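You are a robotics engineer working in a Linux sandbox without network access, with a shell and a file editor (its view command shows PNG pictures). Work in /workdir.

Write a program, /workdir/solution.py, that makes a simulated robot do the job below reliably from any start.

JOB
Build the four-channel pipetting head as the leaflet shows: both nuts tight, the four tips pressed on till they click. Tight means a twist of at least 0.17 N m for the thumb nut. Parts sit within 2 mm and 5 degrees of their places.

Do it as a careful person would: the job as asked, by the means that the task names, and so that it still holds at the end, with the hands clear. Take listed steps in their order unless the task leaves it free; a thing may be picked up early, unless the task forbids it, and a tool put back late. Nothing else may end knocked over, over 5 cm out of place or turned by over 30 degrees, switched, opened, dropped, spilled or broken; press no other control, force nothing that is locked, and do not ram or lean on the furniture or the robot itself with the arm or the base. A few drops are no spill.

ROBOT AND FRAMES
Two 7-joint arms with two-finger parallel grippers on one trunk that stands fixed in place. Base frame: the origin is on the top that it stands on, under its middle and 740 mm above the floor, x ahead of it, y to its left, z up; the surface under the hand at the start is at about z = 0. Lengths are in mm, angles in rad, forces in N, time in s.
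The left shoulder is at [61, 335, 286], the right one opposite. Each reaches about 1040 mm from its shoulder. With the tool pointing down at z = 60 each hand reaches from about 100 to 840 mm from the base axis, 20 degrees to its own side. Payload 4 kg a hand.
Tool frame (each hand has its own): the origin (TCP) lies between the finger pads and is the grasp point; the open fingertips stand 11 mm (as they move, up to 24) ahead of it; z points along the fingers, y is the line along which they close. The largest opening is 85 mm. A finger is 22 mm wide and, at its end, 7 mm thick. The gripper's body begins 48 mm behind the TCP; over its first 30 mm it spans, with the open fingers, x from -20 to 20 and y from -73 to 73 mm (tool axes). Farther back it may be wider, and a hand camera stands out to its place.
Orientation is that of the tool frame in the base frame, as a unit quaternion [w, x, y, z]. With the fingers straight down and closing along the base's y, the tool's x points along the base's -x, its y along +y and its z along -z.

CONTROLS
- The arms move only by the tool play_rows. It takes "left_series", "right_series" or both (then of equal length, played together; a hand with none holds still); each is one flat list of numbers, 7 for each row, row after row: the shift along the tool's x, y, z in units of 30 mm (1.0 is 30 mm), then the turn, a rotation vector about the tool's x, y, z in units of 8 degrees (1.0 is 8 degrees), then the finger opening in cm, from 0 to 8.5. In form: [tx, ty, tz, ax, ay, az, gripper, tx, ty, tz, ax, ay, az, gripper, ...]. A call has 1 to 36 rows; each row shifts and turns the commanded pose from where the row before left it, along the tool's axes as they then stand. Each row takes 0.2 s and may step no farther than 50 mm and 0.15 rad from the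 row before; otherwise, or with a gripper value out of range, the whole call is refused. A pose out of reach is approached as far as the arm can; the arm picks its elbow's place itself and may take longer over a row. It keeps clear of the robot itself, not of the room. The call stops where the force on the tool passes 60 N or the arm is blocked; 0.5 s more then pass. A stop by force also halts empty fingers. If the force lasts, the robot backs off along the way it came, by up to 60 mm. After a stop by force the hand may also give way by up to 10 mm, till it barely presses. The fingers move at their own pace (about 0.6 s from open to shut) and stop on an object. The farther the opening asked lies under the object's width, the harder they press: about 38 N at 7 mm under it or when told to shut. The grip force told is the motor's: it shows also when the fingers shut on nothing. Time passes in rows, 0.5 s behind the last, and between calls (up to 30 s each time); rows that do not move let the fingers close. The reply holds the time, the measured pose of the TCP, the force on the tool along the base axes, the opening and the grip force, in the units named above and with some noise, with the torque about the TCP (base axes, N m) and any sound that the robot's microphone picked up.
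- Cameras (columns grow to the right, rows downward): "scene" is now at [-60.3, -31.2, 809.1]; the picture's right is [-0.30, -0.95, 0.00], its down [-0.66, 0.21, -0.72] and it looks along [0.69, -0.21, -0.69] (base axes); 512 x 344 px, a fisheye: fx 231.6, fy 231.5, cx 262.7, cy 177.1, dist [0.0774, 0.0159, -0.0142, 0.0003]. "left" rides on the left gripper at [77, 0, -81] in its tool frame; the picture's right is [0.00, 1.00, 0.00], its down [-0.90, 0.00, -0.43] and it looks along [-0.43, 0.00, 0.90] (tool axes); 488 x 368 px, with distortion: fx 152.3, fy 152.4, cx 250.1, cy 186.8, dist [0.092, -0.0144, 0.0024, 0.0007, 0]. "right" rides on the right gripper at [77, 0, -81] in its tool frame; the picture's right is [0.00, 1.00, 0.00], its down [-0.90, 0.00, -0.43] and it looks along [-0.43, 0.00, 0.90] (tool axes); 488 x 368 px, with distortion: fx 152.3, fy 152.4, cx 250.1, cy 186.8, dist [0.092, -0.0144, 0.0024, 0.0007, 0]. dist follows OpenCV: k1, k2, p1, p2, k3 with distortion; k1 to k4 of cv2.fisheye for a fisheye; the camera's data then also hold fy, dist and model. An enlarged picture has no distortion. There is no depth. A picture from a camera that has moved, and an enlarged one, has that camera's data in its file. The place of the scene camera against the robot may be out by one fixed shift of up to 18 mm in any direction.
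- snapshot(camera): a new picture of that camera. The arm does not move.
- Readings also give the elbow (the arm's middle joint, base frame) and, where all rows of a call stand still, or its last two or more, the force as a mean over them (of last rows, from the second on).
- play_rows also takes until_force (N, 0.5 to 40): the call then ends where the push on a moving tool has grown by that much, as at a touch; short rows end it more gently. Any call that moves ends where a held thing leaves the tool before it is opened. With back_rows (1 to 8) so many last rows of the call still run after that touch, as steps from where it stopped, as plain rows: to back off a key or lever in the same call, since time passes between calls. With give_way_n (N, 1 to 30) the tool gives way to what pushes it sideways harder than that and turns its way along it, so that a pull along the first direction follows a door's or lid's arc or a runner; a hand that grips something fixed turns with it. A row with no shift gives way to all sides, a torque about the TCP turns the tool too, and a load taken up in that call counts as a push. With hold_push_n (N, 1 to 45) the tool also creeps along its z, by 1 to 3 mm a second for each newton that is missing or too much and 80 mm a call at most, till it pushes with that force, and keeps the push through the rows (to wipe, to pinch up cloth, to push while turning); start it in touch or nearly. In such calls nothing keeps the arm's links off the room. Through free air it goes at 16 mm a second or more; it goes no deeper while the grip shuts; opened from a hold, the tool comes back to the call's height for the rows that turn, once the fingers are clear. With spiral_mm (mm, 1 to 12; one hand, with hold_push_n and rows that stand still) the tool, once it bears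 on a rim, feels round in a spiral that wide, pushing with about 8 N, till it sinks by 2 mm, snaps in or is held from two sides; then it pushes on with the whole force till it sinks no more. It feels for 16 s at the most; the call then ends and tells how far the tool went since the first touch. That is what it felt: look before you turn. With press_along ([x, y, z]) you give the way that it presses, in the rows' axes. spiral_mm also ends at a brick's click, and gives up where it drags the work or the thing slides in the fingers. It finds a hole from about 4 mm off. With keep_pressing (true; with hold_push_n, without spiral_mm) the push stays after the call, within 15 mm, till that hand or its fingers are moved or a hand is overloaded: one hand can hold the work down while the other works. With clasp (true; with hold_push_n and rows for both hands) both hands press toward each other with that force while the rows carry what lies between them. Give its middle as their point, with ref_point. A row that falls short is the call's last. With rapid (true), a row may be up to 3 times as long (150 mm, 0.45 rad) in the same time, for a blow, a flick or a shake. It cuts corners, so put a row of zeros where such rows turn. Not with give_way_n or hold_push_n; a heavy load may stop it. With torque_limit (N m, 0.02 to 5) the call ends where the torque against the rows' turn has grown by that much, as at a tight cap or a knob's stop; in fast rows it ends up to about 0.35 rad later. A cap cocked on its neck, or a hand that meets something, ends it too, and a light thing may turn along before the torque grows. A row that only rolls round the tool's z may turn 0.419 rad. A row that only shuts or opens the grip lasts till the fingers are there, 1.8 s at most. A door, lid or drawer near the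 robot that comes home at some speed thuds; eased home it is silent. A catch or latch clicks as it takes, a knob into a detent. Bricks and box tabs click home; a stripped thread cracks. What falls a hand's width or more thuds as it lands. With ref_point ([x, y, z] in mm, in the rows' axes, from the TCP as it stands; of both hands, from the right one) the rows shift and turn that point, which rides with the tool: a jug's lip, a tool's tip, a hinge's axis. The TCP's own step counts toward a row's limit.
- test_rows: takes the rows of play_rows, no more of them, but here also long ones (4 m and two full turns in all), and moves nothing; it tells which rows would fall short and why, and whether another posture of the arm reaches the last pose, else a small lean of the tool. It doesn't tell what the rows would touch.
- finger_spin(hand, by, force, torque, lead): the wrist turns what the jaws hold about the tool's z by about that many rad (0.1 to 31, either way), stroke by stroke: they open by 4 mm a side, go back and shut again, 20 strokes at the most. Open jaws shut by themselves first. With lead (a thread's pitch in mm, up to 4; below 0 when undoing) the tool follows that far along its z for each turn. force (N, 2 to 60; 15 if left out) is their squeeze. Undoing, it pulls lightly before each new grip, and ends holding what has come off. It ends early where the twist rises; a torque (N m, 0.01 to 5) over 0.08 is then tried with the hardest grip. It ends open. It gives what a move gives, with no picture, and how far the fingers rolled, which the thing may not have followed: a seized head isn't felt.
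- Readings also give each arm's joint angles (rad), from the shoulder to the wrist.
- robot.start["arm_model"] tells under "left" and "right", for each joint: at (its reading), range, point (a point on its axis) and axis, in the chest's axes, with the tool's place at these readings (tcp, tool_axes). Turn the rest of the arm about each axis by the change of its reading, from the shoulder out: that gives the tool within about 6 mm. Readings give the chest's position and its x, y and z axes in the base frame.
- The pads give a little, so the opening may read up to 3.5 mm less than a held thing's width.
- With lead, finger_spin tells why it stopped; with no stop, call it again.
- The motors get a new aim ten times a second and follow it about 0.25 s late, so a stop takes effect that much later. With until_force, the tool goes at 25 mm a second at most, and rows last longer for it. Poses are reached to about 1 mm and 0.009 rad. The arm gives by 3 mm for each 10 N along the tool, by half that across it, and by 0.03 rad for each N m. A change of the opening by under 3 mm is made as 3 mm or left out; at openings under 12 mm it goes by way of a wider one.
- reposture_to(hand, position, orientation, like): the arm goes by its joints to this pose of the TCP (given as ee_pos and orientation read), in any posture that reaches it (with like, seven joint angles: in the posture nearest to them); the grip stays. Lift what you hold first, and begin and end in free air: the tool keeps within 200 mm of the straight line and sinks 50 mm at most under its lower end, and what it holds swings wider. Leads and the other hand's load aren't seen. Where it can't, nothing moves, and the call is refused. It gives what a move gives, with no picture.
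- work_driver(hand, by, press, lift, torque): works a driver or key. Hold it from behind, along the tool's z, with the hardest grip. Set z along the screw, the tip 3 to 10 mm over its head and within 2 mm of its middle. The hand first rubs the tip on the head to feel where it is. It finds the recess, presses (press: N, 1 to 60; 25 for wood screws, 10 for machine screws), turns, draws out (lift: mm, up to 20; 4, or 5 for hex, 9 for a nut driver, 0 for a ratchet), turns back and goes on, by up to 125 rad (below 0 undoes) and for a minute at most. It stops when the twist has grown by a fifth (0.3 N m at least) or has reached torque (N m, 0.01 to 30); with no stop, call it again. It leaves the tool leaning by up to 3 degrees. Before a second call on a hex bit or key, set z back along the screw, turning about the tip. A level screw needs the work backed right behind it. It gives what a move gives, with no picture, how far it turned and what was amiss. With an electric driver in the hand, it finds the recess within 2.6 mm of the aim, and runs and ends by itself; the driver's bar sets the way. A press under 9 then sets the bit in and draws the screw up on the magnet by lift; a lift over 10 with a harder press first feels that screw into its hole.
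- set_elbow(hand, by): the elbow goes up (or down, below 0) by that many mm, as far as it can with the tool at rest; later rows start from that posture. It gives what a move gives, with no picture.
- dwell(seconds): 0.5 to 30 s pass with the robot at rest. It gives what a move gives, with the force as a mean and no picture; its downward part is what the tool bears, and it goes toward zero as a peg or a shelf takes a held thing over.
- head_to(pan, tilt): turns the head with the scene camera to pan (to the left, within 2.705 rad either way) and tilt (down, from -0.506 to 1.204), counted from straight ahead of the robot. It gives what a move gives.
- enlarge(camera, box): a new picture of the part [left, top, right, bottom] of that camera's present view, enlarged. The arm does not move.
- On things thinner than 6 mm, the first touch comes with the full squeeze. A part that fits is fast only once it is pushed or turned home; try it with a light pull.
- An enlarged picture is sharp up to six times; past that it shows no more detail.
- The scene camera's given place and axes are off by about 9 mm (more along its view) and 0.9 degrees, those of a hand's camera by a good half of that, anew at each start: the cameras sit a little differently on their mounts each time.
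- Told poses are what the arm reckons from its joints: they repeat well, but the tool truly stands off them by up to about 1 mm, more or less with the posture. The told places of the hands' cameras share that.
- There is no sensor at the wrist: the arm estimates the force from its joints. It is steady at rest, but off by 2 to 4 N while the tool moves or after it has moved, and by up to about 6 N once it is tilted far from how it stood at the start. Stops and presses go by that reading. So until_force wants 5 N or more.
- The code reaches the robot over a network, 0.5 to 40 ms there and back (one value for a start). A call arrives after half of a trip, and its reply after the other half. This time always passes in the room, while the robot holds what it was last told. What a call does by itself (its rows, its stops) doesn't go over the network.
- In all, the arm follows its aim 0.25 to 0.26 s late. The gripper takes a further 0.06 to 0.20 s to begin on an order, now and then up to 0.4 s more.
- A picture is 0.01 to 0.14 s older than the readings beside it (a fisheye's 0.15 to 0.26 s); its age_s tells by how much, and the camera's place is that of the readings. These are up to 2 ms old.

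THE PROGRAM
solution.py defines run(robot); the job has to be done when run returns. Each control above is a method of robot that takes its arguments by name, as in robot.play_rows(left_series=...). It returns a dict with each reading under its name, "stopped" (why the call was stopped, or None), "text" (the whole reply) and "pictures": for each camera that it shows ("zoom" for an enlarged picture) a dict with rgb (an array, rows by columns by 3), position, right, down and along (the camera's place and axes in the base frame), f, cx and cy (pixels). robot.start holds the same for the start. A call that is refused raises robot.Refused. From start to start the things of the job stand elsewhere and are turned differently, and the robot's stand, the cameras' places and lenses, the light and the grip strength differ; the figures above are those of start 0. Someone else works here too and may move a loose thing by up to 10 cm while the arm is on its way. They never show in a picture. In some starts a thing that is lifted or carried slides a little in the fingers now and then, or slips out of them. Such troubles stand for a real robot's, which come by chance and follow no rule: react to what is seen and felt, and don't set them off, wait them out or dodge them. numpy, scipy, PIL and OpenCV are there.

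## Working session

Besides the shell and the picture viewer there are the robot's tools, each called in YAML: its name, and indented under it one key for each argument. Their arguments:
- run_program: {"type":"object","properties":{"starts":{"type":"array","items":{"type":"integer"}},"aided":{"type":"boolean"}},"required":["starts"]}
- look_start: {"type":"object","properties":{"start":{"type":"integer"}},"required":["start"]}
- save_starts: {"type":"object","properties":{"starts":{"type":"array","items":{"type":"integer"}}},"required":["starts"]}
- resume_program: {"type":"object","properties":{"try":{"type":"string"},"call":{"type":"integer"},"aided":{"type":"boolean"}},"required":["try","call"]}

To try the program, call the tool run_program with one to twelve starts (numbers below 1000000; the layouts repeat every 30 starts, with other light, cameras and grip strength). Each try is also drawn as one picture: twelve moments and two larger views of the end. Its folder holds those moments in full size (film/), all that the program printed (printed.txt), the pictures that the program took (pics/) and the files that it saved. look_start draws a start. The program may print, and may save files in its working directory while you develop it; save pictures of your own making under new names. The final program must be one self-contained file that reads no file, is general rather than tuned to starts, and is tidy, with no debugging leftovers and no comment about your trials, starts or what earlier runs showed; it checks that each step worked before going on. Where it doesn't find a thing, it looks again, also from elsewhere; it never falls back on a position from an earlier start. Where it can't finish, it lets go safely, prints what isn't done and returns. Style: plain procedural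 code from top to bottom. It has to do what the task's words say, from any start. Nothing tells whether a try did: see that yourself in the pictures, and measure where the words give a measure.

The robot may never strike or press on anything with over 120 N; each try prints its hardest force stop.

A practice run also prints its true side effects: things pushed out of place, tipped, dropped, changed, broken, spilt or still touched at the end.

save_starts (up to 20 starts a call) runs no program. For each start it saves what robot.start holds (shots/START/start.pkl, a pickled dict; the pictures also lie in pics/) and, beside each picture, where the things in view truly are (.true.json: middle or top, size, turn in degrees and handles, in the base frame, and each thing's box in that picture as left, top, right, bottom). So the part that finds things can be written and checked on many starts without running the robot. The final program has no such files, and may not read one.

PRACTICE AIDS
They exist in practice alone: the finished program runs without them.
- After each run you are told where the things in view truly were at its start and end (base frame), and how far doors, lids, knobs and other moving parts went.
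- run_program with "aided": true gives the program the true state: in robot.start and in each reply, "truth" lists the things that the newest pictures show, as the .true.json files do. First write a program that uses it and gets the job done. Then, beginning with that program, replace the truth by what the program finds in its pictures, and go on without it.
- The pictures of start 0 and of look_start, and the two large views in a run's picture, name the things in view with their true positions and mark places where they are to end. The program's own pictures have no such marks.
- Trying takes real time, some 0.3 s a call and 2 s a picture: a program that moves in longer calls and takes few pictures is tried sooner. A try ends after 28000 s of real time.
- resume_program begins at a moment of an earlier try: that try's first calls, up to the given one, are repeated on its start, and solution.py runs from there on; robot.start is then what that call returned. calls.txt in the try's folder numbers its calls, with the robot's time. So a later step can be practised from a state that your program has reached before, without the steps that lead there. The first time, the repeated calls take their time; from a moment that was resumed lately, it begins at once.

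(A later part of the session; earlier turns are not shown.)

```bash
    cos, sin, zero = np.cos(angle), np.sin(angle), np.zeros(count)
    return np.column_stack([centre + radius * np.column_stack([cos, sin, zero]), -sin, cos, zero, zero + shade])


def segment(start, end, gap, shade=0):
    start, end = np.array(start, float), np.array(end, float)
    count = max(1, int(size_of(end - start) / gap))
    points = start + (np.arange(count)[:, None] + 0.5) / count * (end - start)
    return np.column_stack([points, np.tile([*unit(end - start), shade], (count, 1))])


def slab_outline(length, width, low, high, eye, gap, shade=0):
    """The top edges of a slab and the foot of each side that faces the eye."""
    edges = []
    for x, y in ((1, 0), (0, 1), (-1, 0), (0, -1)):
        middle = np.array([x * length, y * width, 0]) / 2
        half = np.array([-y * (length - 9), x * (width - 9), 0]) / 2
        facing = (eye - middle) @ [x, y, 0] > 0
        if facing and low is not None:
            edges.append(segment(middle - half + low * UP, middle + half + low * UP, gap, shade))
        edges.append(segment(middle - half + high * UP, middle + half + high * UP, gap, 0 if facing else shade))
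    return np.vstack(edges)


@lru_cache(None)
def section_of(kind):
    """Where a round part is solid, by height and radius in tenths of a mm."""
    section = np.zeros((900, 130), np.uint8)
    cv2.fillPoly(section, [np.round(np.array(PROFILE[kind]) * 10).astype(np.int32) + [0, 10]], 1)
    section = cv2.copyMakeBorder(section, 0, 0, 2, 0, cv2.BORDER_REFLECT)
    return cv2.erode(section, np.ones((3, 3), np.uint8))[:, 2:]


def round_outline(kind, eye, gap):
    """The rims and flanks of a round part that the eye can see."""
    profile = np.array(PROFILE[kind], float)
    edges = []
    for before, here, after in zip(np.roll(profile, 1, 0), profile, np.roll(profile, -1, 0)):
        if here[0] > 0 and unit(here - before) @ unit(after - here) < 0.9:
            edges.append(circle(here[1] * UP, here[0], gap))
        wide, rise = after - here
        if rise > 2:
            cosine = (here[0] + wide / rise * (eye[2] - here[1])) / max(np.hypot(*eye[:2]), 1e-6)
            for sign in (-1, 1) * bool(abs(cosine) < 1):
                angle = heading(eye) + sign * np.arccos(cosine)
                out = np.array([np.cos(angle), np.sin(angle), 0])
                steep = size_of(unit(eye - here[1] * UP)[:2])
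                edges.append(segment(here[0] * out + here[1] * UP, after[0] * out + after[1] * UP, gap / max(steep, 0.2)))
    edges = np.vstack(edges)
    rays = edges[:, None, :3] + unit(eye - edges[:, None, :3]) * np.geomspace(0.4, 90, 36)[:, None]
    across = np.clip(np.hypot(rays[..., 0], rays[..., 1]) * 10 + 0.5, 0, 129).astype(int)
    along = np.clip(rays[..., 2] * 10 + 10.5, 0, 899).astype(int)
    return edges[~section_of(kind)[along, across].any(axis=1)]


def outline(kind, eye, gap):
    """What an eye at this place, in the thing's own frame, sees of it."""
    if kind in PROFILE:
        return round_outline(kind, eye, gap)
    if kind in PLATE_HOLES:
        channel, stud = PLATE_HOLES[kind]
        holes = [circle([x, 0, 8], stud if x in STUDS else channel, gap) for x in CHANNELS + STUDS]
        return np.vstack([slab_outline(184, 30, 0, 8, eye, 2 * gap), *holes])
    if kind == "rack":
        return slab_outline(180, 100, 0, 12, eye, 2 * gap, 1)
    if kind == "leaflet":
        corners = [(-211, 150, 0), (-211, 0, 0), (211, 0, 0), (211, 150, 0)]
        return np.vstack([segment(start, end, 2 * gap) for start, end in zip(corners, corners[1:])])
    if kind == "wall":
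        return segment((-600, 0, 0), (600, 0, 0), 3 * gap)
    holes = [circle([x, 0, 30], 7.95, gap, 1) for x in CHANNELS]
    return np.vstack([slab_outline(229.7, 79.7, 0, 6.7, eye, 2 * gap, 1), slab_outline(184, 36, None, 30, eye, 2 * gap), *holes])


def placed_outline(job, view, kind, pose, pixels=3.0):
    """The outline in the base frame, with points some pixels apart, and the unit normals in the picture."""
    eye = apply(inverse(pose), camera_pose(job, view)[:3, 3])
    edges = outline(kind, eye, max(0.5, pixels * pixel_size(job, view, pose[:3, 3])))
    points = apply(pose, edges[:, :3])
    along = unit(project(job, view, points + 0.01 * edges[:, 3:6] @ pose[:3, :3].T) - project(job, view, points))
    return points, along[:, ::-1] * [-1, 1], edges[:, 6]


@lru_cache(None)
def body_points(kind):
    """Points at which a thing shows its own colour."""
    if kind == "wall":
        return np.array([(x, 0, 40) for x in range(-600, 601, 50)])
    if kind in PROFILE:
        return np.vstack([rim_of(solid, 0.7)[::2] for solid in SOLIDS[kind][:2]])
    return rim_of(SOLIDS[kind][0], 0.85)[16:]


# ---------------------------------------------------------------- matching outlines to pictures

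def picture_map(job, view, name, blur):
    """The edges of a picture, as (cos, sin) of twice their angle, or how much its pixels have a kind's colour."""
    if name == "edges" and name not in view.maps:
        dx = cv2.Sobel(view.light, cv2.CV_32F, 1, 0, scale=1 / 8)
        dy = cv2.Sobel(view.light, cv2.CV_32F, 0, 1, scale=1 / 8)
        xx, yy, xy = (dx * dx).sum(2), (dy * dy).sum(2), (dx * dy).sum(2)
        view.maps[name] = np.dstack([xx - yy, 2 * xy]) / (xx + yy + 6 * np.median(xx + yy) + 0.012 ** 2)[..., None]
    if name not in view.maps:
        red, green, blue = cv2.split(view.light - job.table_colour[view.camera])
        colour = red - green, blue - green, (red + green + blue) / 3
        view.maps[name] = np.max([np.min([np.minimum(value - low, high - value) for value, (low, high) in zip(colour, ranges)],
                                         axis=0) for ranges in TINT[name]], axis=0).clip(-0.04, 0.04) / 0.08 + 0.5
    if (name, blur) not in view.masked:
        shown = view.maps[name].copy()
        shown[view.hidden > 0] = 0
        shown = cv2.GaussianBlur(shown, (0, 0), blur)
        shown[[0, -1]] = shown[:, [0, -1]] = 0
        view.masked[name, blur] = shown
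    return view.masked[name, blur]


def sample(job, view, name, blur, points):
    shown = picture_map(job, view, name, blur)
    pixels = np.rint(project(job, view, points)).astype(int)
    return shown[pixels[..., 1].clip(0, shown.shape[0] - 1), pixels[..., 0].clip(0, shown.shape[1] - 1)]


def scores(job, views, kind, pose, shifts=np.zeros((1, 3)), blur=1.0):
    """How well the pictures show the thing, by its edges and its colour, from 0 to 1, for each shift of the pose."""
    total = 0.0
    for view in views:
        points, normals, _ = placed_outline(job, view, kind, pose, 1.5 + 1.5 * blur)
        double = np.column_stack([normals[:, 0] ** 2 - normals[:, 1] ** 2, 2 * normals[:, 0] * normals[:, 1]])
        edges = np.einsum("spk,pk->s", sample(job, view, "edges", blur, points + shifts[:, None]), double) / len(points)
        tint = sample(job, view, kind, blur, apply(pose, body_points(kind)) + shifts[:, None]).mean(axis=1)
        total += edges * (0.3 + 0.7 * np.minimum(1.3 * tint, 1))
    return total / len(views)


def search(job, views, kind, poses, reach, count=1, axes=((1, 0, 0), (0, 1, 0)), pitch=None):
    """The best few of the poses, each shifted within reach along the axes, as (score, pose)."""
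    size = min(pixel_size(job, view, poses[0][:3, 3]) for view in views)
    pitch = pitch or max(size, reach / 14)
    marks = np.arange(-np.ceil(reach / pitch), np.ceil(reach / pitch) + 1) * pitch
    shifts = np.array(list(product(marks, repeat=len(axes)))) @ np.array(axes, float)
    shifts = shifts[size_of(shifts) <= reach + pitch / 2]
    found = []
    for pose in poses:
        merit = scores(job, views, kind, pose, shifts, float(max(1, round(0.6 * pitch / size))))
        found.append((float(merit.max()), shifted(pose, shifts[merit.argmax()])))
    return sorted(found, key=lambda entry: -entry[0])[:count]


def nearest_edges(view, pixels, normals, shade, reach):
    """How far along each normal the picture's edge lies, in pixels, and how much that is to be trusted."""
    marks = np.arange(-reach - 1, reach + 1.01, 0.5)
    strip = 0
    for aside in (-1.5, 0, 1.5):
        spots = (pixels + aside * normals[:, ::-1] * [1, -1])[:, None] + marks[:, None] * normals[:, None]
        strip = strip + cv2.remap(view.light, spots.astype(np.float32), None, cv2.INTER_CUBIC, None, cv2.BORDER_REPLICATE) / 3
    change = strip[:, 2:] - strip[:, :-2]
    strength = np.where(shade[:, None] * change.sum(axis=2) < 0, 0, size_of(change))
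    left, middle, right = strength[:, :-2], strength[:, 1:-1], strength[:, 2:]
    merit = np.where((middle > left) & (middle >= right), np.sqrt(middle) * np.exp(-0.85 * (marks[2:-2] / reach) ** 2), 0)
    pick = np.arange(len(pixels)), merit.argmax(axis=1)
    offset = marks[2:-2][pick[1]] + (left - right)[pick] / np.minimum((left - 2 * middle + right)[pick], -1e-9) / 4
    inside = np.all((pixels > 3) & (pixels < np.array(view.hidden.shape[::-1]) - 4), axis=1)
    inside[inside] = view.hidden[tuple(pixels[inside].astype(int).T[::-1])] == 0
    trust = inside * (merit[pick] > 0) * (middle[pick] > 0.02) * np.minimum(middle[pick] / 0.08, 1)
    return np.where(trust > 0, offset, 0), trust


def fit(job, views, kind, pose, free, reaches=(5, 3, 2, 2), calibrate=False):
    """Fits the pose to the pictures' edges and gives (score, pose). free lists the twists (shift, turn about the
    thing's middle) allowed, each as long as it is likely to be. With calibrate, the camera's own place is fitted too."""
    free = np.array(free, float).reshape(-1, 6)
    mount = np.diag([8, 8, 8, 0.012, 0.012, 0.012]) if calibrate else np.zeros((0, 6))
    total = np.zeros(len(free) + len(mount))
    for reach in reaches:
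        slopes, offsets, trusts = [], [], []
        pivot = middle_of(kind, pose) if kind in PLACES else pose[:3, 3]
        for view in views:
            points, normals, shade = placed_outline(job, view, kind, pose)
            pixels = project(job, view, points)
            offset, trust = nearest_edges(view, pixels, normals, shade, reach)
            camera = camera_pose(job, view)
            flows = [twist[:3] + np.cross(twist[3:], points - pivot) for twist in free]
            flows += [-camera[:3, :3] @ twist[:3] - np.cross(camera[:3, :3] @ twist[3:], points - camera[:3, 3])
                      for twist in mount]
            slopes.append(((project(job, view, points + 1e-3 * np.array(flows)) - pixels) * normals).sum(axis=2).T / 1e-3)
            offsets.append(offset)
            trusts.append(trust)
        slope, offset, trust = np.vstack(slopes), np.concatenate(offsets), np.concatenate(trusts)
        change = np.zeros(len(total))
        for _ in range(8):
            weight = trust / (1 + ((offset - slope @ change) / max(0.6, reach / 4)) ** 2)
            change = np.linalg.solve(slope.T @ (slope * weight[:, None]) + 4 * np.eye(len(total)),
                                     slope.T @ (weight * offset) - 4 * total)
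        total += change
        twist = change[:len(free)] @ free
        pose = frame(pivot + twist[:3], twist[3:]) @ shifted(pose, -pivot)
        if calibrate:
            twist = change[len(free):] @ mount
            job.correction[views[0].camera] = job.correction[views[0].camera] @ frame(twist[:3], twist[3:])
    return float(scores(job, views, kind, pose)[0]), pose


def twists(shifts=(), turns=()):
    return [[*shift, 0, 0, 0] for shift in shifts] + [[0, 0, 0, *turn] for turn in turns]


SLIDE = twists([(5, 0, 0), (0, 5, 0)])
SLIDE_AND_TURN = SLIDE + twists(turns=[(0, 0, 0.1)])
SLIDE_AND_RISE = SLIDE + twists([(0, 0, 5)])
ANY_WAY = twists(5 * np.eye(3), 0.2 * np.eye(3))


def best_of(entries):
    return max(entries, key=lambda entry: entry[0], default=(0.0, None))


E
cat > src/d_survey.py <<'E'
# ---------------------------------------------------------------- finding the things

def find_flat(job, view, kind, centre, reach, height=0.0, free=SLIDE_AND_TURN):
    """The best match of a flat thing, turned any way, as (score, pose)."""
    poses = [frame((centre[0], centre[1], height), (0, 0, yaw)) for yaw in np.arange(0, np.pi, 0.07)]
    rough = search(job, [view], kind, poses, reach, 6, pitch=7.0)
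    near = [search(job, [view], kind, [pose @ spin(yaw) for yaw in (-0.03, 0, 0.03)], 9)[0][1] for _, pose in rough]
    return best_of(fit(job, [view], kind, pose, free) for pose in near)


def find_surroundings(job, view, base):
    """Notes the leaflet behind the head and the walls round the table."""
    if base[:3, 1] @ base[:3, 3] < 0:
        base = base @ spin(np.pi)
    poses = [base @ frame((0, 220, 4), (0, 0, yaw)) @ frame(turn=(np.pi / 3, 0, 0)) for yaw in np.arange(-0.3, 0.31, 0.03)]
    score, pose = best_of(fit(job, [view], "leaflet", pose, SLIDE_AND_TURN, (9, 6, 4, 2))
                          for _, pose in search(job, [view], "leaflet", poses, 220, 4, pitch=6.0))
    if score < 0.2:
        raise Trouble("the leaflet is not to be seen")
    hide(job, view, add_thing(job, "leaflet", pose))
    for turn in (0, np.pi / 2, -np.pi / 2):
        poses = [base @ spin(turn + yaw) @ frame((0, 560, 0)) for yaw in np.arange(-0.12, 0.121, 0.01)]
        score, pose = search(job, [view], "wall", poses, 260, axes=[poses[12][:3, 1]], pitch=4.0)[0]
        if score > 0.03:
            hide(job, view, add_thing(job, "wall", pose))


def attitudes(kind, middle):
    """The ways in which a round part may rest, all with their middle at one point."""
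    squat = height_of(kind) < 20
    turns = [(0, 0)] + [(np.pi, 0)] * (kind == "nut")
    turns += [(np.pi / 2, yaw) for yaw in np.arange(0, np.pi if kind == "ring" else 2 * np.pi, np.pi / (6 if squat else 14))]
    turns += [(tilt, yaw) for tilt in (0.5, 1.0) * squat for yaw in np.arange(0, 2 * np.pi, np.pi / 4)]
    return [frame(middle, (0, 0, yaw)) @ frame(turn=(0, tilt, 0)) @ frame(-height_of(kind) / 2 * UP) for tilt, yaw in turns]


def support_under(job, point):
    """The height of the highest flat support at a point."""
    return max(top for thing in job.things if thing.kind in SUPPORTS for x, y, length, width, _, _, top in thing.solids
               if np.all(np.abs(apply(inverse(thing.pose), point)[:2] - [x, y]) < [length, width]))


def resting(job, view, kind, pose, floor=None):
    """The pose moved along the line of sight till the part rests on what is under it."""
    middle = middle_of(kind, pose)
    lowest = apply(pose, np.vstack([rim_of(solid) for solid in SOLIDS[kind]]))[:, 2].min()
    pixel = project(job, view, middle)
    if floor is None:
        floor = support_under(job, point_seen(job, view, pixel, middle[2] - lowest + 4))
    return shifted(pose, point_seen(job, view, pixel, middle[2] - lowest + floor) - middle)


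def corners_in(job, view):
    """The pixels at which edges of several directions meet: those of small things, rather than of long sides."""
    blur = 3.0 / pixel_size(job, view, point_seen(job, view, np.array(view.hidden.shape[::-1]) / 2, 0))
    edges = picture_map(job, view, "edges", 1.0)
    mixed = cv2.GaussianBlur(size_of(edges), (0, 0), blur) - size_of(cv2.GaussianBlur(edges, (0, 0), blur))
    peaks = (mixed == cv2.dilate(mixed, np.ones((int(8 * blur),) * 2, np.uint8))) & (mixed > np.median(mixed) + 0.07)
    return np.argwhere(peaks)[np.argsort(-mixed[peaks])[:120], ::-1]


def round_candidates(job, view, kind, pixels):
    """Likely poses of a round part around the pixels, as (score, pose)."""
    found = []
    for pixel in pixels:
        middle = point_seen(job, view, pixel, 10)
        if sample(job, view, kind, 3.0, middle + 5 * np.array(list(product((-1, 0, 1), (-1, 0, 1), (0,))))).max() > 0.5:
            poses = [resting(job, view, kind, pose, 0) for pose in attitudes(kind, middle)]
            rough = search(job, [view], kind, poses, 8 + height_of(kind) / 2.5, 3)
            found.append(best_of(fit(job, [view], kind, resting(job, view, kind, pose),
                                     SLIDE_AND_TURN if tilt_of(pose) > 0.1 else SLIDE) for _, pose in rough))
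    return found


def missing(job):
    counts = {"rack": 2, **{kind: len(places) for kind, places in PLACES.items()}}
    return [kind for kind, count in counts.items() if len(things_of(job, kind)) < count]


def take_best(job, view, candidates, least):
    """Notes the best of the (score, kind, pose), as far as parts are missing and nothing else explains them."""
    for score, kind, pose in sorted(candidates, key=lambda entry: -entry[0]):
        free = all(size_of(middle_of(kind, pose) - middle_of(other.kind, other.pose)) > 10 for other in things_of(job, kind))
        if score > least and free and kind in missing(job) and scores(job, [view], kind, pose)[0] > least:
            hide(job, view, add_thing(job, kind, pose, view.camera))


def find_missing(job, view):
    """Looks in a picture for all the things that are not accounted for."""
    for thing in job.things + arm_links(job, "left") + arm_links(job, "right"):
        if thing.kind != "robot" or view.camera == "scene":
            hide(job, view, thing)
    centre = point_seen(job, view, np.array(view.hidden.shape[::-1]) / 2, 0)
    reach = 520 if view.camera == "scene" else 130
    for kind in [kind for kind in ("guide", "clamp") if kind in missing(job)]:
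        take_best(job, view, [(score, kind, pose) for score, pose in [find_flat(job, view, kind, centre, reach, ON_STAND)]], 0.3)
    plates = things_of(job, "guide") + things_of(job, "clamp")
    if len(plates) == 2 and not things_of(job, "stand") and size_of(plates[0].pose[:3, 3] - plates[1].pose[:3, 3]) < 70:
        add_thing(job, "stand", shifted(plates[0].pose, (plates[1].pose - plates[0].pose)[:3, 3] / 2 - ON_STAND * UP))
    if "rack" in missing(job):
        base = things_of(job, "base")[0].pose
        for end in (-280, 280):
            score, pose = find_flat(job, view, "rack", apply(base, (end, 0, 0)), 240)
            take_best(job, view, [(score, "rack", pose)], 0.25)
    stored = [(kind, rack.pose @ frame((x, y, foot))) for kind, foot in IN_RACK.items() if kind in missing(job)
              for rack in things_of(job, "rack") for x, y in RACK_PLACES]
    take_best(job, view, [(score, kind, pose) for kind, place in stored
                          for score, pose in search(job, [view], kind, [place], 2.5)], 0.2)
    for kinds in (("ring", "nut", "tip"), ("cylinder", "piston")):
        pixels = corners_in(job, view)
        take_best(job, view, [(score, kind, pose) for kind in kinds if kind in missing(job)
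                              for score, pose in round_candidates(job, view, kind, pixels)], 0.33)


E
cat > dev/off.py <<'E'
# offline harness
import glob,pickle,sys,time,os
for f in sorted(glob.glob('/workdir/src/*.py')): exec(compile(open(f).read(),f,'exec'))
np.set_printoptions(precision=2,suppress=True,linewidth=200)
def overlay(job,view,items,scale=1.0,gamma=.7):
    im=cv2.resize((255*(view.rgb/255.)**gamma).astype('u1'),None,fx=scale,fy=scale,interpolation=cv2.INTER_CUBIC)
    for kind,pose in items:
        if kind in ('table','robot','stand'): continue
        P=placed_outline(job,view,kind,pose,4)[0]
        for u,v in (project(job,view,P)+.5)*scale-.5:
            if 0<=u<im.shape[1]-1 and 0<=v<im.shape[0]-1: im[int(v):int(v)+2,int(u):int(u)+2]=(255,0,255)
    return im
def load(n):
    L=pickle.load(open(glob.glob(f'/workdir/runs/01[56]_start{n}/survey.pkl')[0],'rb'))
    job=SimpleNamespace(reading=L['reading'],things=[],correction={c:np.eye(4) for c in ('scene','left','right')},table_colour={},aim={},opening={h:40 for h in HANDS})
    view=stitch([make_view(t['rgb'],'scene',told_pose(t),t['f'],(t['cx'],t['cy'])) for t in L['tiles']])
    note_table_colour(job,view)
    add_thing(job,'table',np.eye(4));add_thing(job,'robot',np.eye(4))
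    return L,job,view
E
cat > dev/e1.py <<'E'
exec(open('/workdir/dev/off.py').read())
NM={'piston':'piston','seal ring':'ring','cylinder':'cylinder','guide plate':'guide','clamp plate':'clamp','pipette tip':'tip','thumb nut':'nut'}
_tb=take_best
LOG=[]
def take_best(job,view,c,least):
    n=len(job.things);_tb(job,view,c,least)
    got=[t.pose for t in job.things[n:]]
    for kind in sorted({k for _,k,_ in c}):
        a=[round(s,2) for s,k,p in c if k==kind and any(p is g for g in got)]
        r=[round(s,2) for s,k,p in c if k==kind and not any(size_of(middle_of(k,p)-middle_of(t.kind,t.pose))<40 for t in job.things if t.kind in PLACES)]
        LOG.append(f'{kind} {sorted(a)[::-1]}/{max(r,default=0)}')
for n in sys.argv[1:]:
    t0=time.time();L,job,view=load(n);LOG.clear()
    s,base=find_flat(job,view,'base',(330,0),330,0,SLIDE_AND_TURN+twists([(0,0,15)]))
    t1=time.time()
    job.correction['scene']=frame(view.told[:3,:3].T@[0,0,-base[2,3]]);base[2,3]=0
    add_thing(job,'base',base);find_surroundings(job,view,base);t2=time.time()
    find_missing(job,view)
    print(n,'base %.2f'%s,'walls',len(things_of(job,'wall')),'t %.0f %.0f %.0f'%(t1-t0,t2-t1,time.time()-t2),'MISSING',missing(job),*LOG)
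    im=overlay(job,view,[(t.kind,t.pose) for t in job.things]);im[view.hidden>0]//=np.array([1,1,2],'u1')
    cv2.imwrite(f'/workdir/pics/sv_{n}.jpg',im[...,::-1])
    T={tuple(t['centre']):t for t in L['start']['truth']+(L.get('truth') or []) if t['name'] in NM}
    A=np.array([t['centre'] for t in T.values() if t['name']=='piston']);B=np.array([middle_of('piston',t.pose) for t in things_of(job,'piston')])
    off=A.mean(0)-B.mean(0) if len(A)==len(B) else np.zeros(3)
    for t in T.values():
        d=[(size_of((middle_of(x.kind,x.pose)+off-t['centre'])),x) for x in things_of(job,NM[t['name']])]
        e,x=min(d,key=lambda v:v[0],default=(999,None))
        if e>22 or abs(np.sin(tilt_of(x.pose))-np.sin(np.radians(t['tilt'])))>.3: print('    BAD',t['name'],t['centre'],t['tilt'],round(e),x and round(tilt_of(x.pose),2))
    pickle.dump((job.things,job.reading),open(f'/workdir/pics/world_{n}.pkl','wb'))
E
python3 dev/e1.py 0 1
```

```text
0 base 0.87 walls 3 t 3 1 33 MISSING ['ring', 'cylinder'] guide [0.33]/0 clamp [0.3]/0 rack [0.3]/0.3 rack [0.6]/0.6 piston [0.61, 0.57, 0.55]/0.16 tip [0.72, 0.71, 0.71, 0.7]/0.03 nut [0.88, 0.76]/0 ring [0.82]/0 cylinder [0.64, 0.41, 0.34]/0.36 piston [0.41]/0.4
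    BAD piston [291.0, 253.0, 46.0] 0 124 0.0
    BAD seal ring [282.0, 45.0, 8.0] 36 404 0.5
    BAD cylinder [255.0, -422.0, 32.0] 0 199 0.0
    BAD piston [286.0, 211.0, 46.0] 0 161 0.0
    BAD seal ring [447.0, -59.0, 5.0] 0 544 0.5
    BAD cylinder [418.0, -157.0, 32.0] 0 117 0.0
    BAD piston [281.0, 169.0, 46.0] 0 201 0.0
    BAD cylinder [228.0, -55.0, 32.0] 0 215 0.0
    BAD piston [276.0, 128.0, 46.0] 0 240 0.0
    BAD seal ring [484.0, 47.0, 5.0] 0 465 0.5
    BAD cylinder [456.0, -173.0, 32.0] 0 138 0.0
    BAD guide plate [469.0, 223.0, 18.0] 0 200 0.0
    BAD clamp plate [516.0, 186.0, 18.0] 0 332 0.0
    BAD pipette tip [341.0, -235.0, 54.0] 0 109 0.0
    BAD pipette tip [345.0, -277.0, 54.0] 0 132 0.0
    BAD pipette tip [349.0, -319.0, 54.0] 0 163 0.0
1 base 0.87 walls 3 t 3 1 20 MISSING ['ring', 'nut', 'tip'] guide [0.82]/0 clamp [0.82]/0 rack [0.37]/0.37 rack [0.92]/0.92 piston [0.58, 0.52, 0.52, 0.52]/0.19 tip [0.68, 0.65, 0.28]/0.05 ring [0.83]/0 cylinder [0.74, 0.61, 0.43, 0.34]/0.32
    BAD seal ring [634.0, 213.0, 5.0] 0 119 0.0
    BAD cylinder [449.0, 67.0, 32.0] 0 163 0.0
    BAD seal ring [383.0, 108.0, 8.0] 90 216 0.0
    BAD seal ring [417.0, 15.0, 5.0] 0 276 0.0
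    BAD cylinder [487.0, -136.0, 32.0] 0 144 0.0
    BAD pipette tip [327.0, -119.0, 54.0] 0 43 0.0
```

```bash
cd /workdir && ls -la . src dev && cat src/a_head.py
```

```text
.:
total 60
drwxr-xr-x  9 agent agent  4096 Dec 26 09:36 .
drwxr-xr-x 22 root  root   4096 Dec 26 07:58 ..
drwxr-xr-x  2 agent agent  4096 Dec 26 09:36 dev
drwxr-xr-x  2 agent agent  4096 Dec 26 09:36 old
drwxr-xr-x  2 agent agent  4096 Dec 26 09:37 pics
drwxr-xr-x 35 agent agent  4096 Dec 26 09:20 runs
drwxr-xr-x 22 agent agent  4096 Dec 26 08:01 shots
-rw-r--r--  1 agent agent 19561 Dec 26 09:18 solution.py
drwxr-xr-x  2 agent agent  4096 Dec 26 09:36 src
drwxr-xr-x  3 agent agent  4096 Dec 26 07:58 start0

dev:
total 100
drwxr-xr-x 2 agent agent 4096 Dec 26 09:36 .
drwxr-xr-x 9 agent agent 4096 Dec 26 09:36 ..
-rwxr-xr-x 1 agent agent   44 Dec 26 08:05 b.sh
-rw-r--r-- 1 agent agent  280 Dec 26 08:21 cal_left.npy
-rw-r--r-- 1 agent agent  280 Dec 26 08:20 cal_right.npy
-rw-r--r-- 1 agent agent 1600 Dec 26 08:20 calbase.py
-rw-r--r-- 1 agent agent  769 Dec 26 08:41 dbg.py
-rw-r--r-- 1 agent agent 2090 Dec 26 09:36 e1.py
-rw-r--r-- 1 agent agent 3366 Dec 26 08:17 meas.py
-rw-r--r-- 1 agent agent  628 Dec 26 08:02 mont.py
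-rw-r--r-- 1 agent agent 1348 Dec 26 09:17 mos.py
-rw-r--r-- 1 agent agent 1165 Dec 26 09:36 off.py
-rw-r--r-- 1 agent agent  978 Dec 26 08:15 ortho.py
-rw-r--r-- 1 agent agent 1166 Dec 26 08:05 t1.py
-rw-r--r-- 1 agent agent 1009 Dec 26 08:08 t2.py
-rw-r--r-- 1 agent agent 1069 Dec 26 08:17 t3.py
-rw-r--r-- 1 agent agent 1549 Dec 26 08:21 t4.py
-rw-r--r-- 1 agent agent 2903 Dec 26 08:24 t5.py
-rw-r--r-- 1 agent agent 1509 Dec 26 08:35 t6.py
-rw-r--r-- 1 agent agent 4869 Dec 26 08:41 t7.py
-rw-r--r-- 1 agent agent 1293 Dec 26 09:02 t8.py
-rw-r--r-- 1 agent agent 1257 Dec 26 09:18 t9.py
-rw-r--r-- 1 agent agent 3578 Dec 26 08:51 tlib.py
-rw-r--r-- 1 agent agent 2154 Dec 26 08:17 xlib.py

src:
total 56
drwxr-xr-x 2 agent agent  4096 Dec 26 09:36 .
drwxr-xr-x 9 agent agent  4096 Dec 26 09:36 ..
-rw-r--r-- 1 agent agent  6574 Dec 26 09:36 a_head.py
-rw-r--r-- 1 agent agent 12234 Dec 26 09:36 b_motion.py
-rw-r--r-- 1 agent agent 16511 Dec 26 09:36 c_vision.py
-rw-r--r-- 1 agent agent  6823 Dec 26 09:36 d_survey.py
"""Builds the four-channel pipetting head.

The scene camera finds the things, each hand's camera is calibrated on the head's foot, and then every part is
looked at from near by, gripped, checked in the hand, put in its place by feel and checked there.
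Lengths are in mm, angles in rad, and poses are 4 x 4 matrices in the robot's base frame.
"""
from functools import lru_cache
from itertools import product
from types import SimpleNamespace

import cv2
import numpy as np
from scipy.spatial.transform import Rotation

HANDS = ("left", "right")
SIDE = {"left": 1, "right": -1}
UP = np.array([0.0, 0.0, 1.0])
SHOULDER = {hand: np.array([60.0, 330.0 * SIDE[hand], 286.0]) for hand in HANDS}
UPPER_ARM, FOREARM, WRIST_TO_TCP = 421.0, 314.0, 310.0

# The leaflet's steps: each kind of part, its places along the head's foot and the height at which it sits there.
CHANNELS = (-40.5, -13.5, 13.5, 40.5)
STUDS = (-78.0, 78.0)
PLACES = {"piston": CHANNELS, "guide": (0.0,), "ring": CHANNELS, "cylinder": CHANNELS, "clamp": (0.0,), "nut": STUDS,
          "tip": CHANNELS}
SEAT = {"piston": 20.0, "guide": 62.0, "ring": 70.0, "cylinder": 79.0, "clamp": 120.0, "nut": 128.0, "tip": 128.0}
MOUTH = {"piston": 30.0, "guide": 141.5, "ring": 103.0, "cylinder": 103.0, "clamp": 142.5, "nut": 141.5, "tip": 142.5}
NAME = {"piston": "piston", "guide": "guide plate", "ring": "seal ring", "cylinder": "cylinder", "clamp": "clamp plate",
        "nut": "thumb nut", "tip": "tip"}
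THREAD_PITCH, NUT_TORQUE = 1.0, 0.3

# Round parts as (radius, height) outlines, from the foot outward, up and in again.
PROFILE = {
    "piston": [(0, 0), (7, 0), (7, 16), (4, 16), (4, 80.5), (2.6, 83), (0, 83)],
    "ring": [(4.3, 0.8), (5, 0), (7.6, 0), (7.6, 9), (5, 9), (4.3, 8.2)],
    "cylinder": [(0, 32), (4.3, 32), (4.3, 1), (5.3, 0), (8, 0), (8, 41), (4.4, 41), (4.4, 55.5), (3, 63.3), (0, 63.3)],
    "nut": [(3, 0.9), (3.9, 0), (8, 0), (8, 4), (11.9, 4), (11.9, 14), (3.1, 14)],
    "tip": [(0, 16), (4.7, 16), (4.7, 0), (6.2, 0), (6.2, 16), (5.6, 16), (4.9, 42), (0.8, 84), (0, 84)],
}
PLATE_HOLES = {"guide": (5.6, 6.0), "clamp": (5.4, 3.8)}
RACK_PLACES = [(x, y) for x in (-63, -21, 21, 63) for y in (-25, 25)]
IN_RACK = {"piston": 4.0, "tip": 12.0}
ON_STAND = 14.0

# The room that things take, as rounded prisms: middle x and y, half length, half width, corner radius, foot, top.
SOLIDS = {
    "piston": [(0, 0, 0, 0, 7, 0, 16), (0, 0, 0, 0, 4, 16, 83)],
    "ring": [(0, 0, 0, 0, 7.6, 0, 9)],
    "cylinder": [(0, 0, 0, 0, 8, 0, 41), (0, 0, 0, 0, 4.4, 41, 63.3)],
    "nut": [(0, 0, 0, 0, 12, 0, 14)],
    "tip": [(0, 0, 0, 0, 6.2, 0, 16), (0, 0, 0, 0, 5.4, 16, 50), (0, 0, 0, 0, 3, 50, 84)],
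    "guide": [(0, 0, 92, 15, 0, 0, 8)],
    "clamp": [(0, 0, 92, 15, 0, 0, 8)],
    "base": [(0, 0, 115, 40, 0, 0, 8), (0, 0, 92, 18, 0, 8, 30), *[(x, 0, 0, 0, 6.3, 30, 62) for x in STUDS],
             *[(x, 0, 0, 0, 4.4, 62, 141.5) for x in STUDS]],
    "rack": [(0, 0, 90, 50, 0, 0, 12), *[(x, y, 0, 0, 3.5, 12, 24) for x, y in RACK_PLACES]],
    "stand": [(-60, 0, 5, 53, 0, 0, 14), (60, 0, 5, 53, 0, 0, 14), (0, 0, 60, 10, 0, 0, 6)],
    "leaflet": [(0, 148.5, 212, 150, 0, -120, 0)],
    "wall": [(0, 150, 700, 150, 0, 0, 900)],
    "table": [(0, 0, 1500, 1500, 0, -100, 0)],
    "robot": [(0, 0, 0, 0, 55, 0, 45), (0, 0, 0, 0, 30, 45, 700), (10, 0, 78, 24, 4, 105, 142),
              (60, 330, 0, 0, 52, 0, 345), (60, -330, 0, 0, 52, 0, 345)],
}
SUPPORTS = ("table", "base", "rack", "stand")

# Colours against the table's: ranges of log(red / green), log(blue / green) and log(brightness).
SLATE = ((-0.25, 0.1), (0.06, 0.32), (-3, 0.15))
TINT = {
    "piston": [((-0.2, 0.25), (-0.3, 0.25), (-3, 3))],
    "cylinder": [((-0.15, 0.25), (-0.35, 0.06), (-1.3, 3)), ((-0.15, 0.2), (-0.3, 0.2), (-0.1, 3))],
    "ring": [((0.35, 3), (-0.5, 0.4), (-3, 3))],
    "nut": [((-0.25, 0.6), (-3, -0.33), (-3, 3)), ((-0.25, 0.2), (-3, 0.05), (0.4, 3))],
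    "tip": [((-3, -0.18), (0.25, 3), (-3, 3))],
    "guide": [((-3, -0.3), (-3, 0.05), (-3, 3))],
    "clamp": [((-0.2, 0.15), (0.0, 0.32), (-3, -0.4))],
    "base": [SLATE],
    "rack": [SLATE],
    "leaflet": [((-0.15, 0.1), (0.0, 0.2), (0.0, 3))],
    "wall": [((0.0, 0.3), (-0.4, -0.08), (-3, 0.1))],
}


class Trouble(Exception):
    """A step went wrong; the job may try it again."""


# ---------------------------------------------------------------- geometry

def frame(position=(0, 0, 0), turn=(0, 0, 0)):
    pose = np.eye(4)
    pose[:3, :3] = Rotation.from_rotvec(turn).as_matrix()
    pose[:3, 3] = position
    return pose


def spin(angle):
    return frame(turn=(0, 0, angle))


def inverse(pose):
    back = np.eye(4)
    back[:3, :3] = pose[:3, :3].T
    back[:3, 3] = -pose[:3, 3] @ pose[:3, :3]
    return back


def apply(pose, points):
    return np.asarray(points, float) @ pose[:3, :3].T + pose[:3, 3]


def shifted(pose, by):
    moved = np.array(pose)
    moved[..., :3, 3] += by
    return moved


def turn_of(pose):
    return Rotation.from_matrix(pose[:3, :3]).as_rotvec()


def size_of(vectors):
    return np.linalg.norm(vectors, axis=-1)


def unit(vectors):
    return vectors / (size_of(vectors)[..., None] + 1e-12)


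def heading(vector):
    return np.arctan2(vector[1], vector[0])


def tilt_of(pose):
    return np.arccos(np.clip(pose[..., 2, 2], -1, 1))


def blend(start, end, share):
    pose = start @ frame(turn=share * turn_of(inverse(start) @ end))
    pose[:3, 3] = start[:3, 3] + share * (end[:3, 3] - start[:3, 3])
    return pose


def height_of(kind):
    return max(solid[6] for solid in SOLIDS[kind])


def middle_of(kind, pose):
    return apply(pose, height_of(kind) / 2 * UP)


def rim_of(solid, shrink=1.0):
    """Points round the foot and round the top of a solid."""
    x, y, length, width, radius, foot, top = solid
    angle = np.arange(16) * np.pi / 8
    out = np.column_stack([np.cos(angle), np.sin(angle)])
    flat = [x, y] + shrink * (out / np.abs(out).max(axis=1, keepdims=True) * [length, width] + out * radius)
    return np.vstack([np.column_stack([flat, np.full(16, z)]) for z in (foot, top)])


def add_thing(job, kind, pose, seen_by=None):
    """Notes a thing. A loose one is noted with the camera that saw it, a fixed or mounted one without."""
    thing = SimpleNamespace(kind=kind, pose=pose, seen_by=seen_by, solids=SOLIDS[kind])
    job.things.append(thing)
    return thing


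def forget(job, thing):
    job.things = [other for other in job.things if other is not thing]


def things_of(job, kind):
    return [thing for thing in job.things if thing.kind == kind]
```

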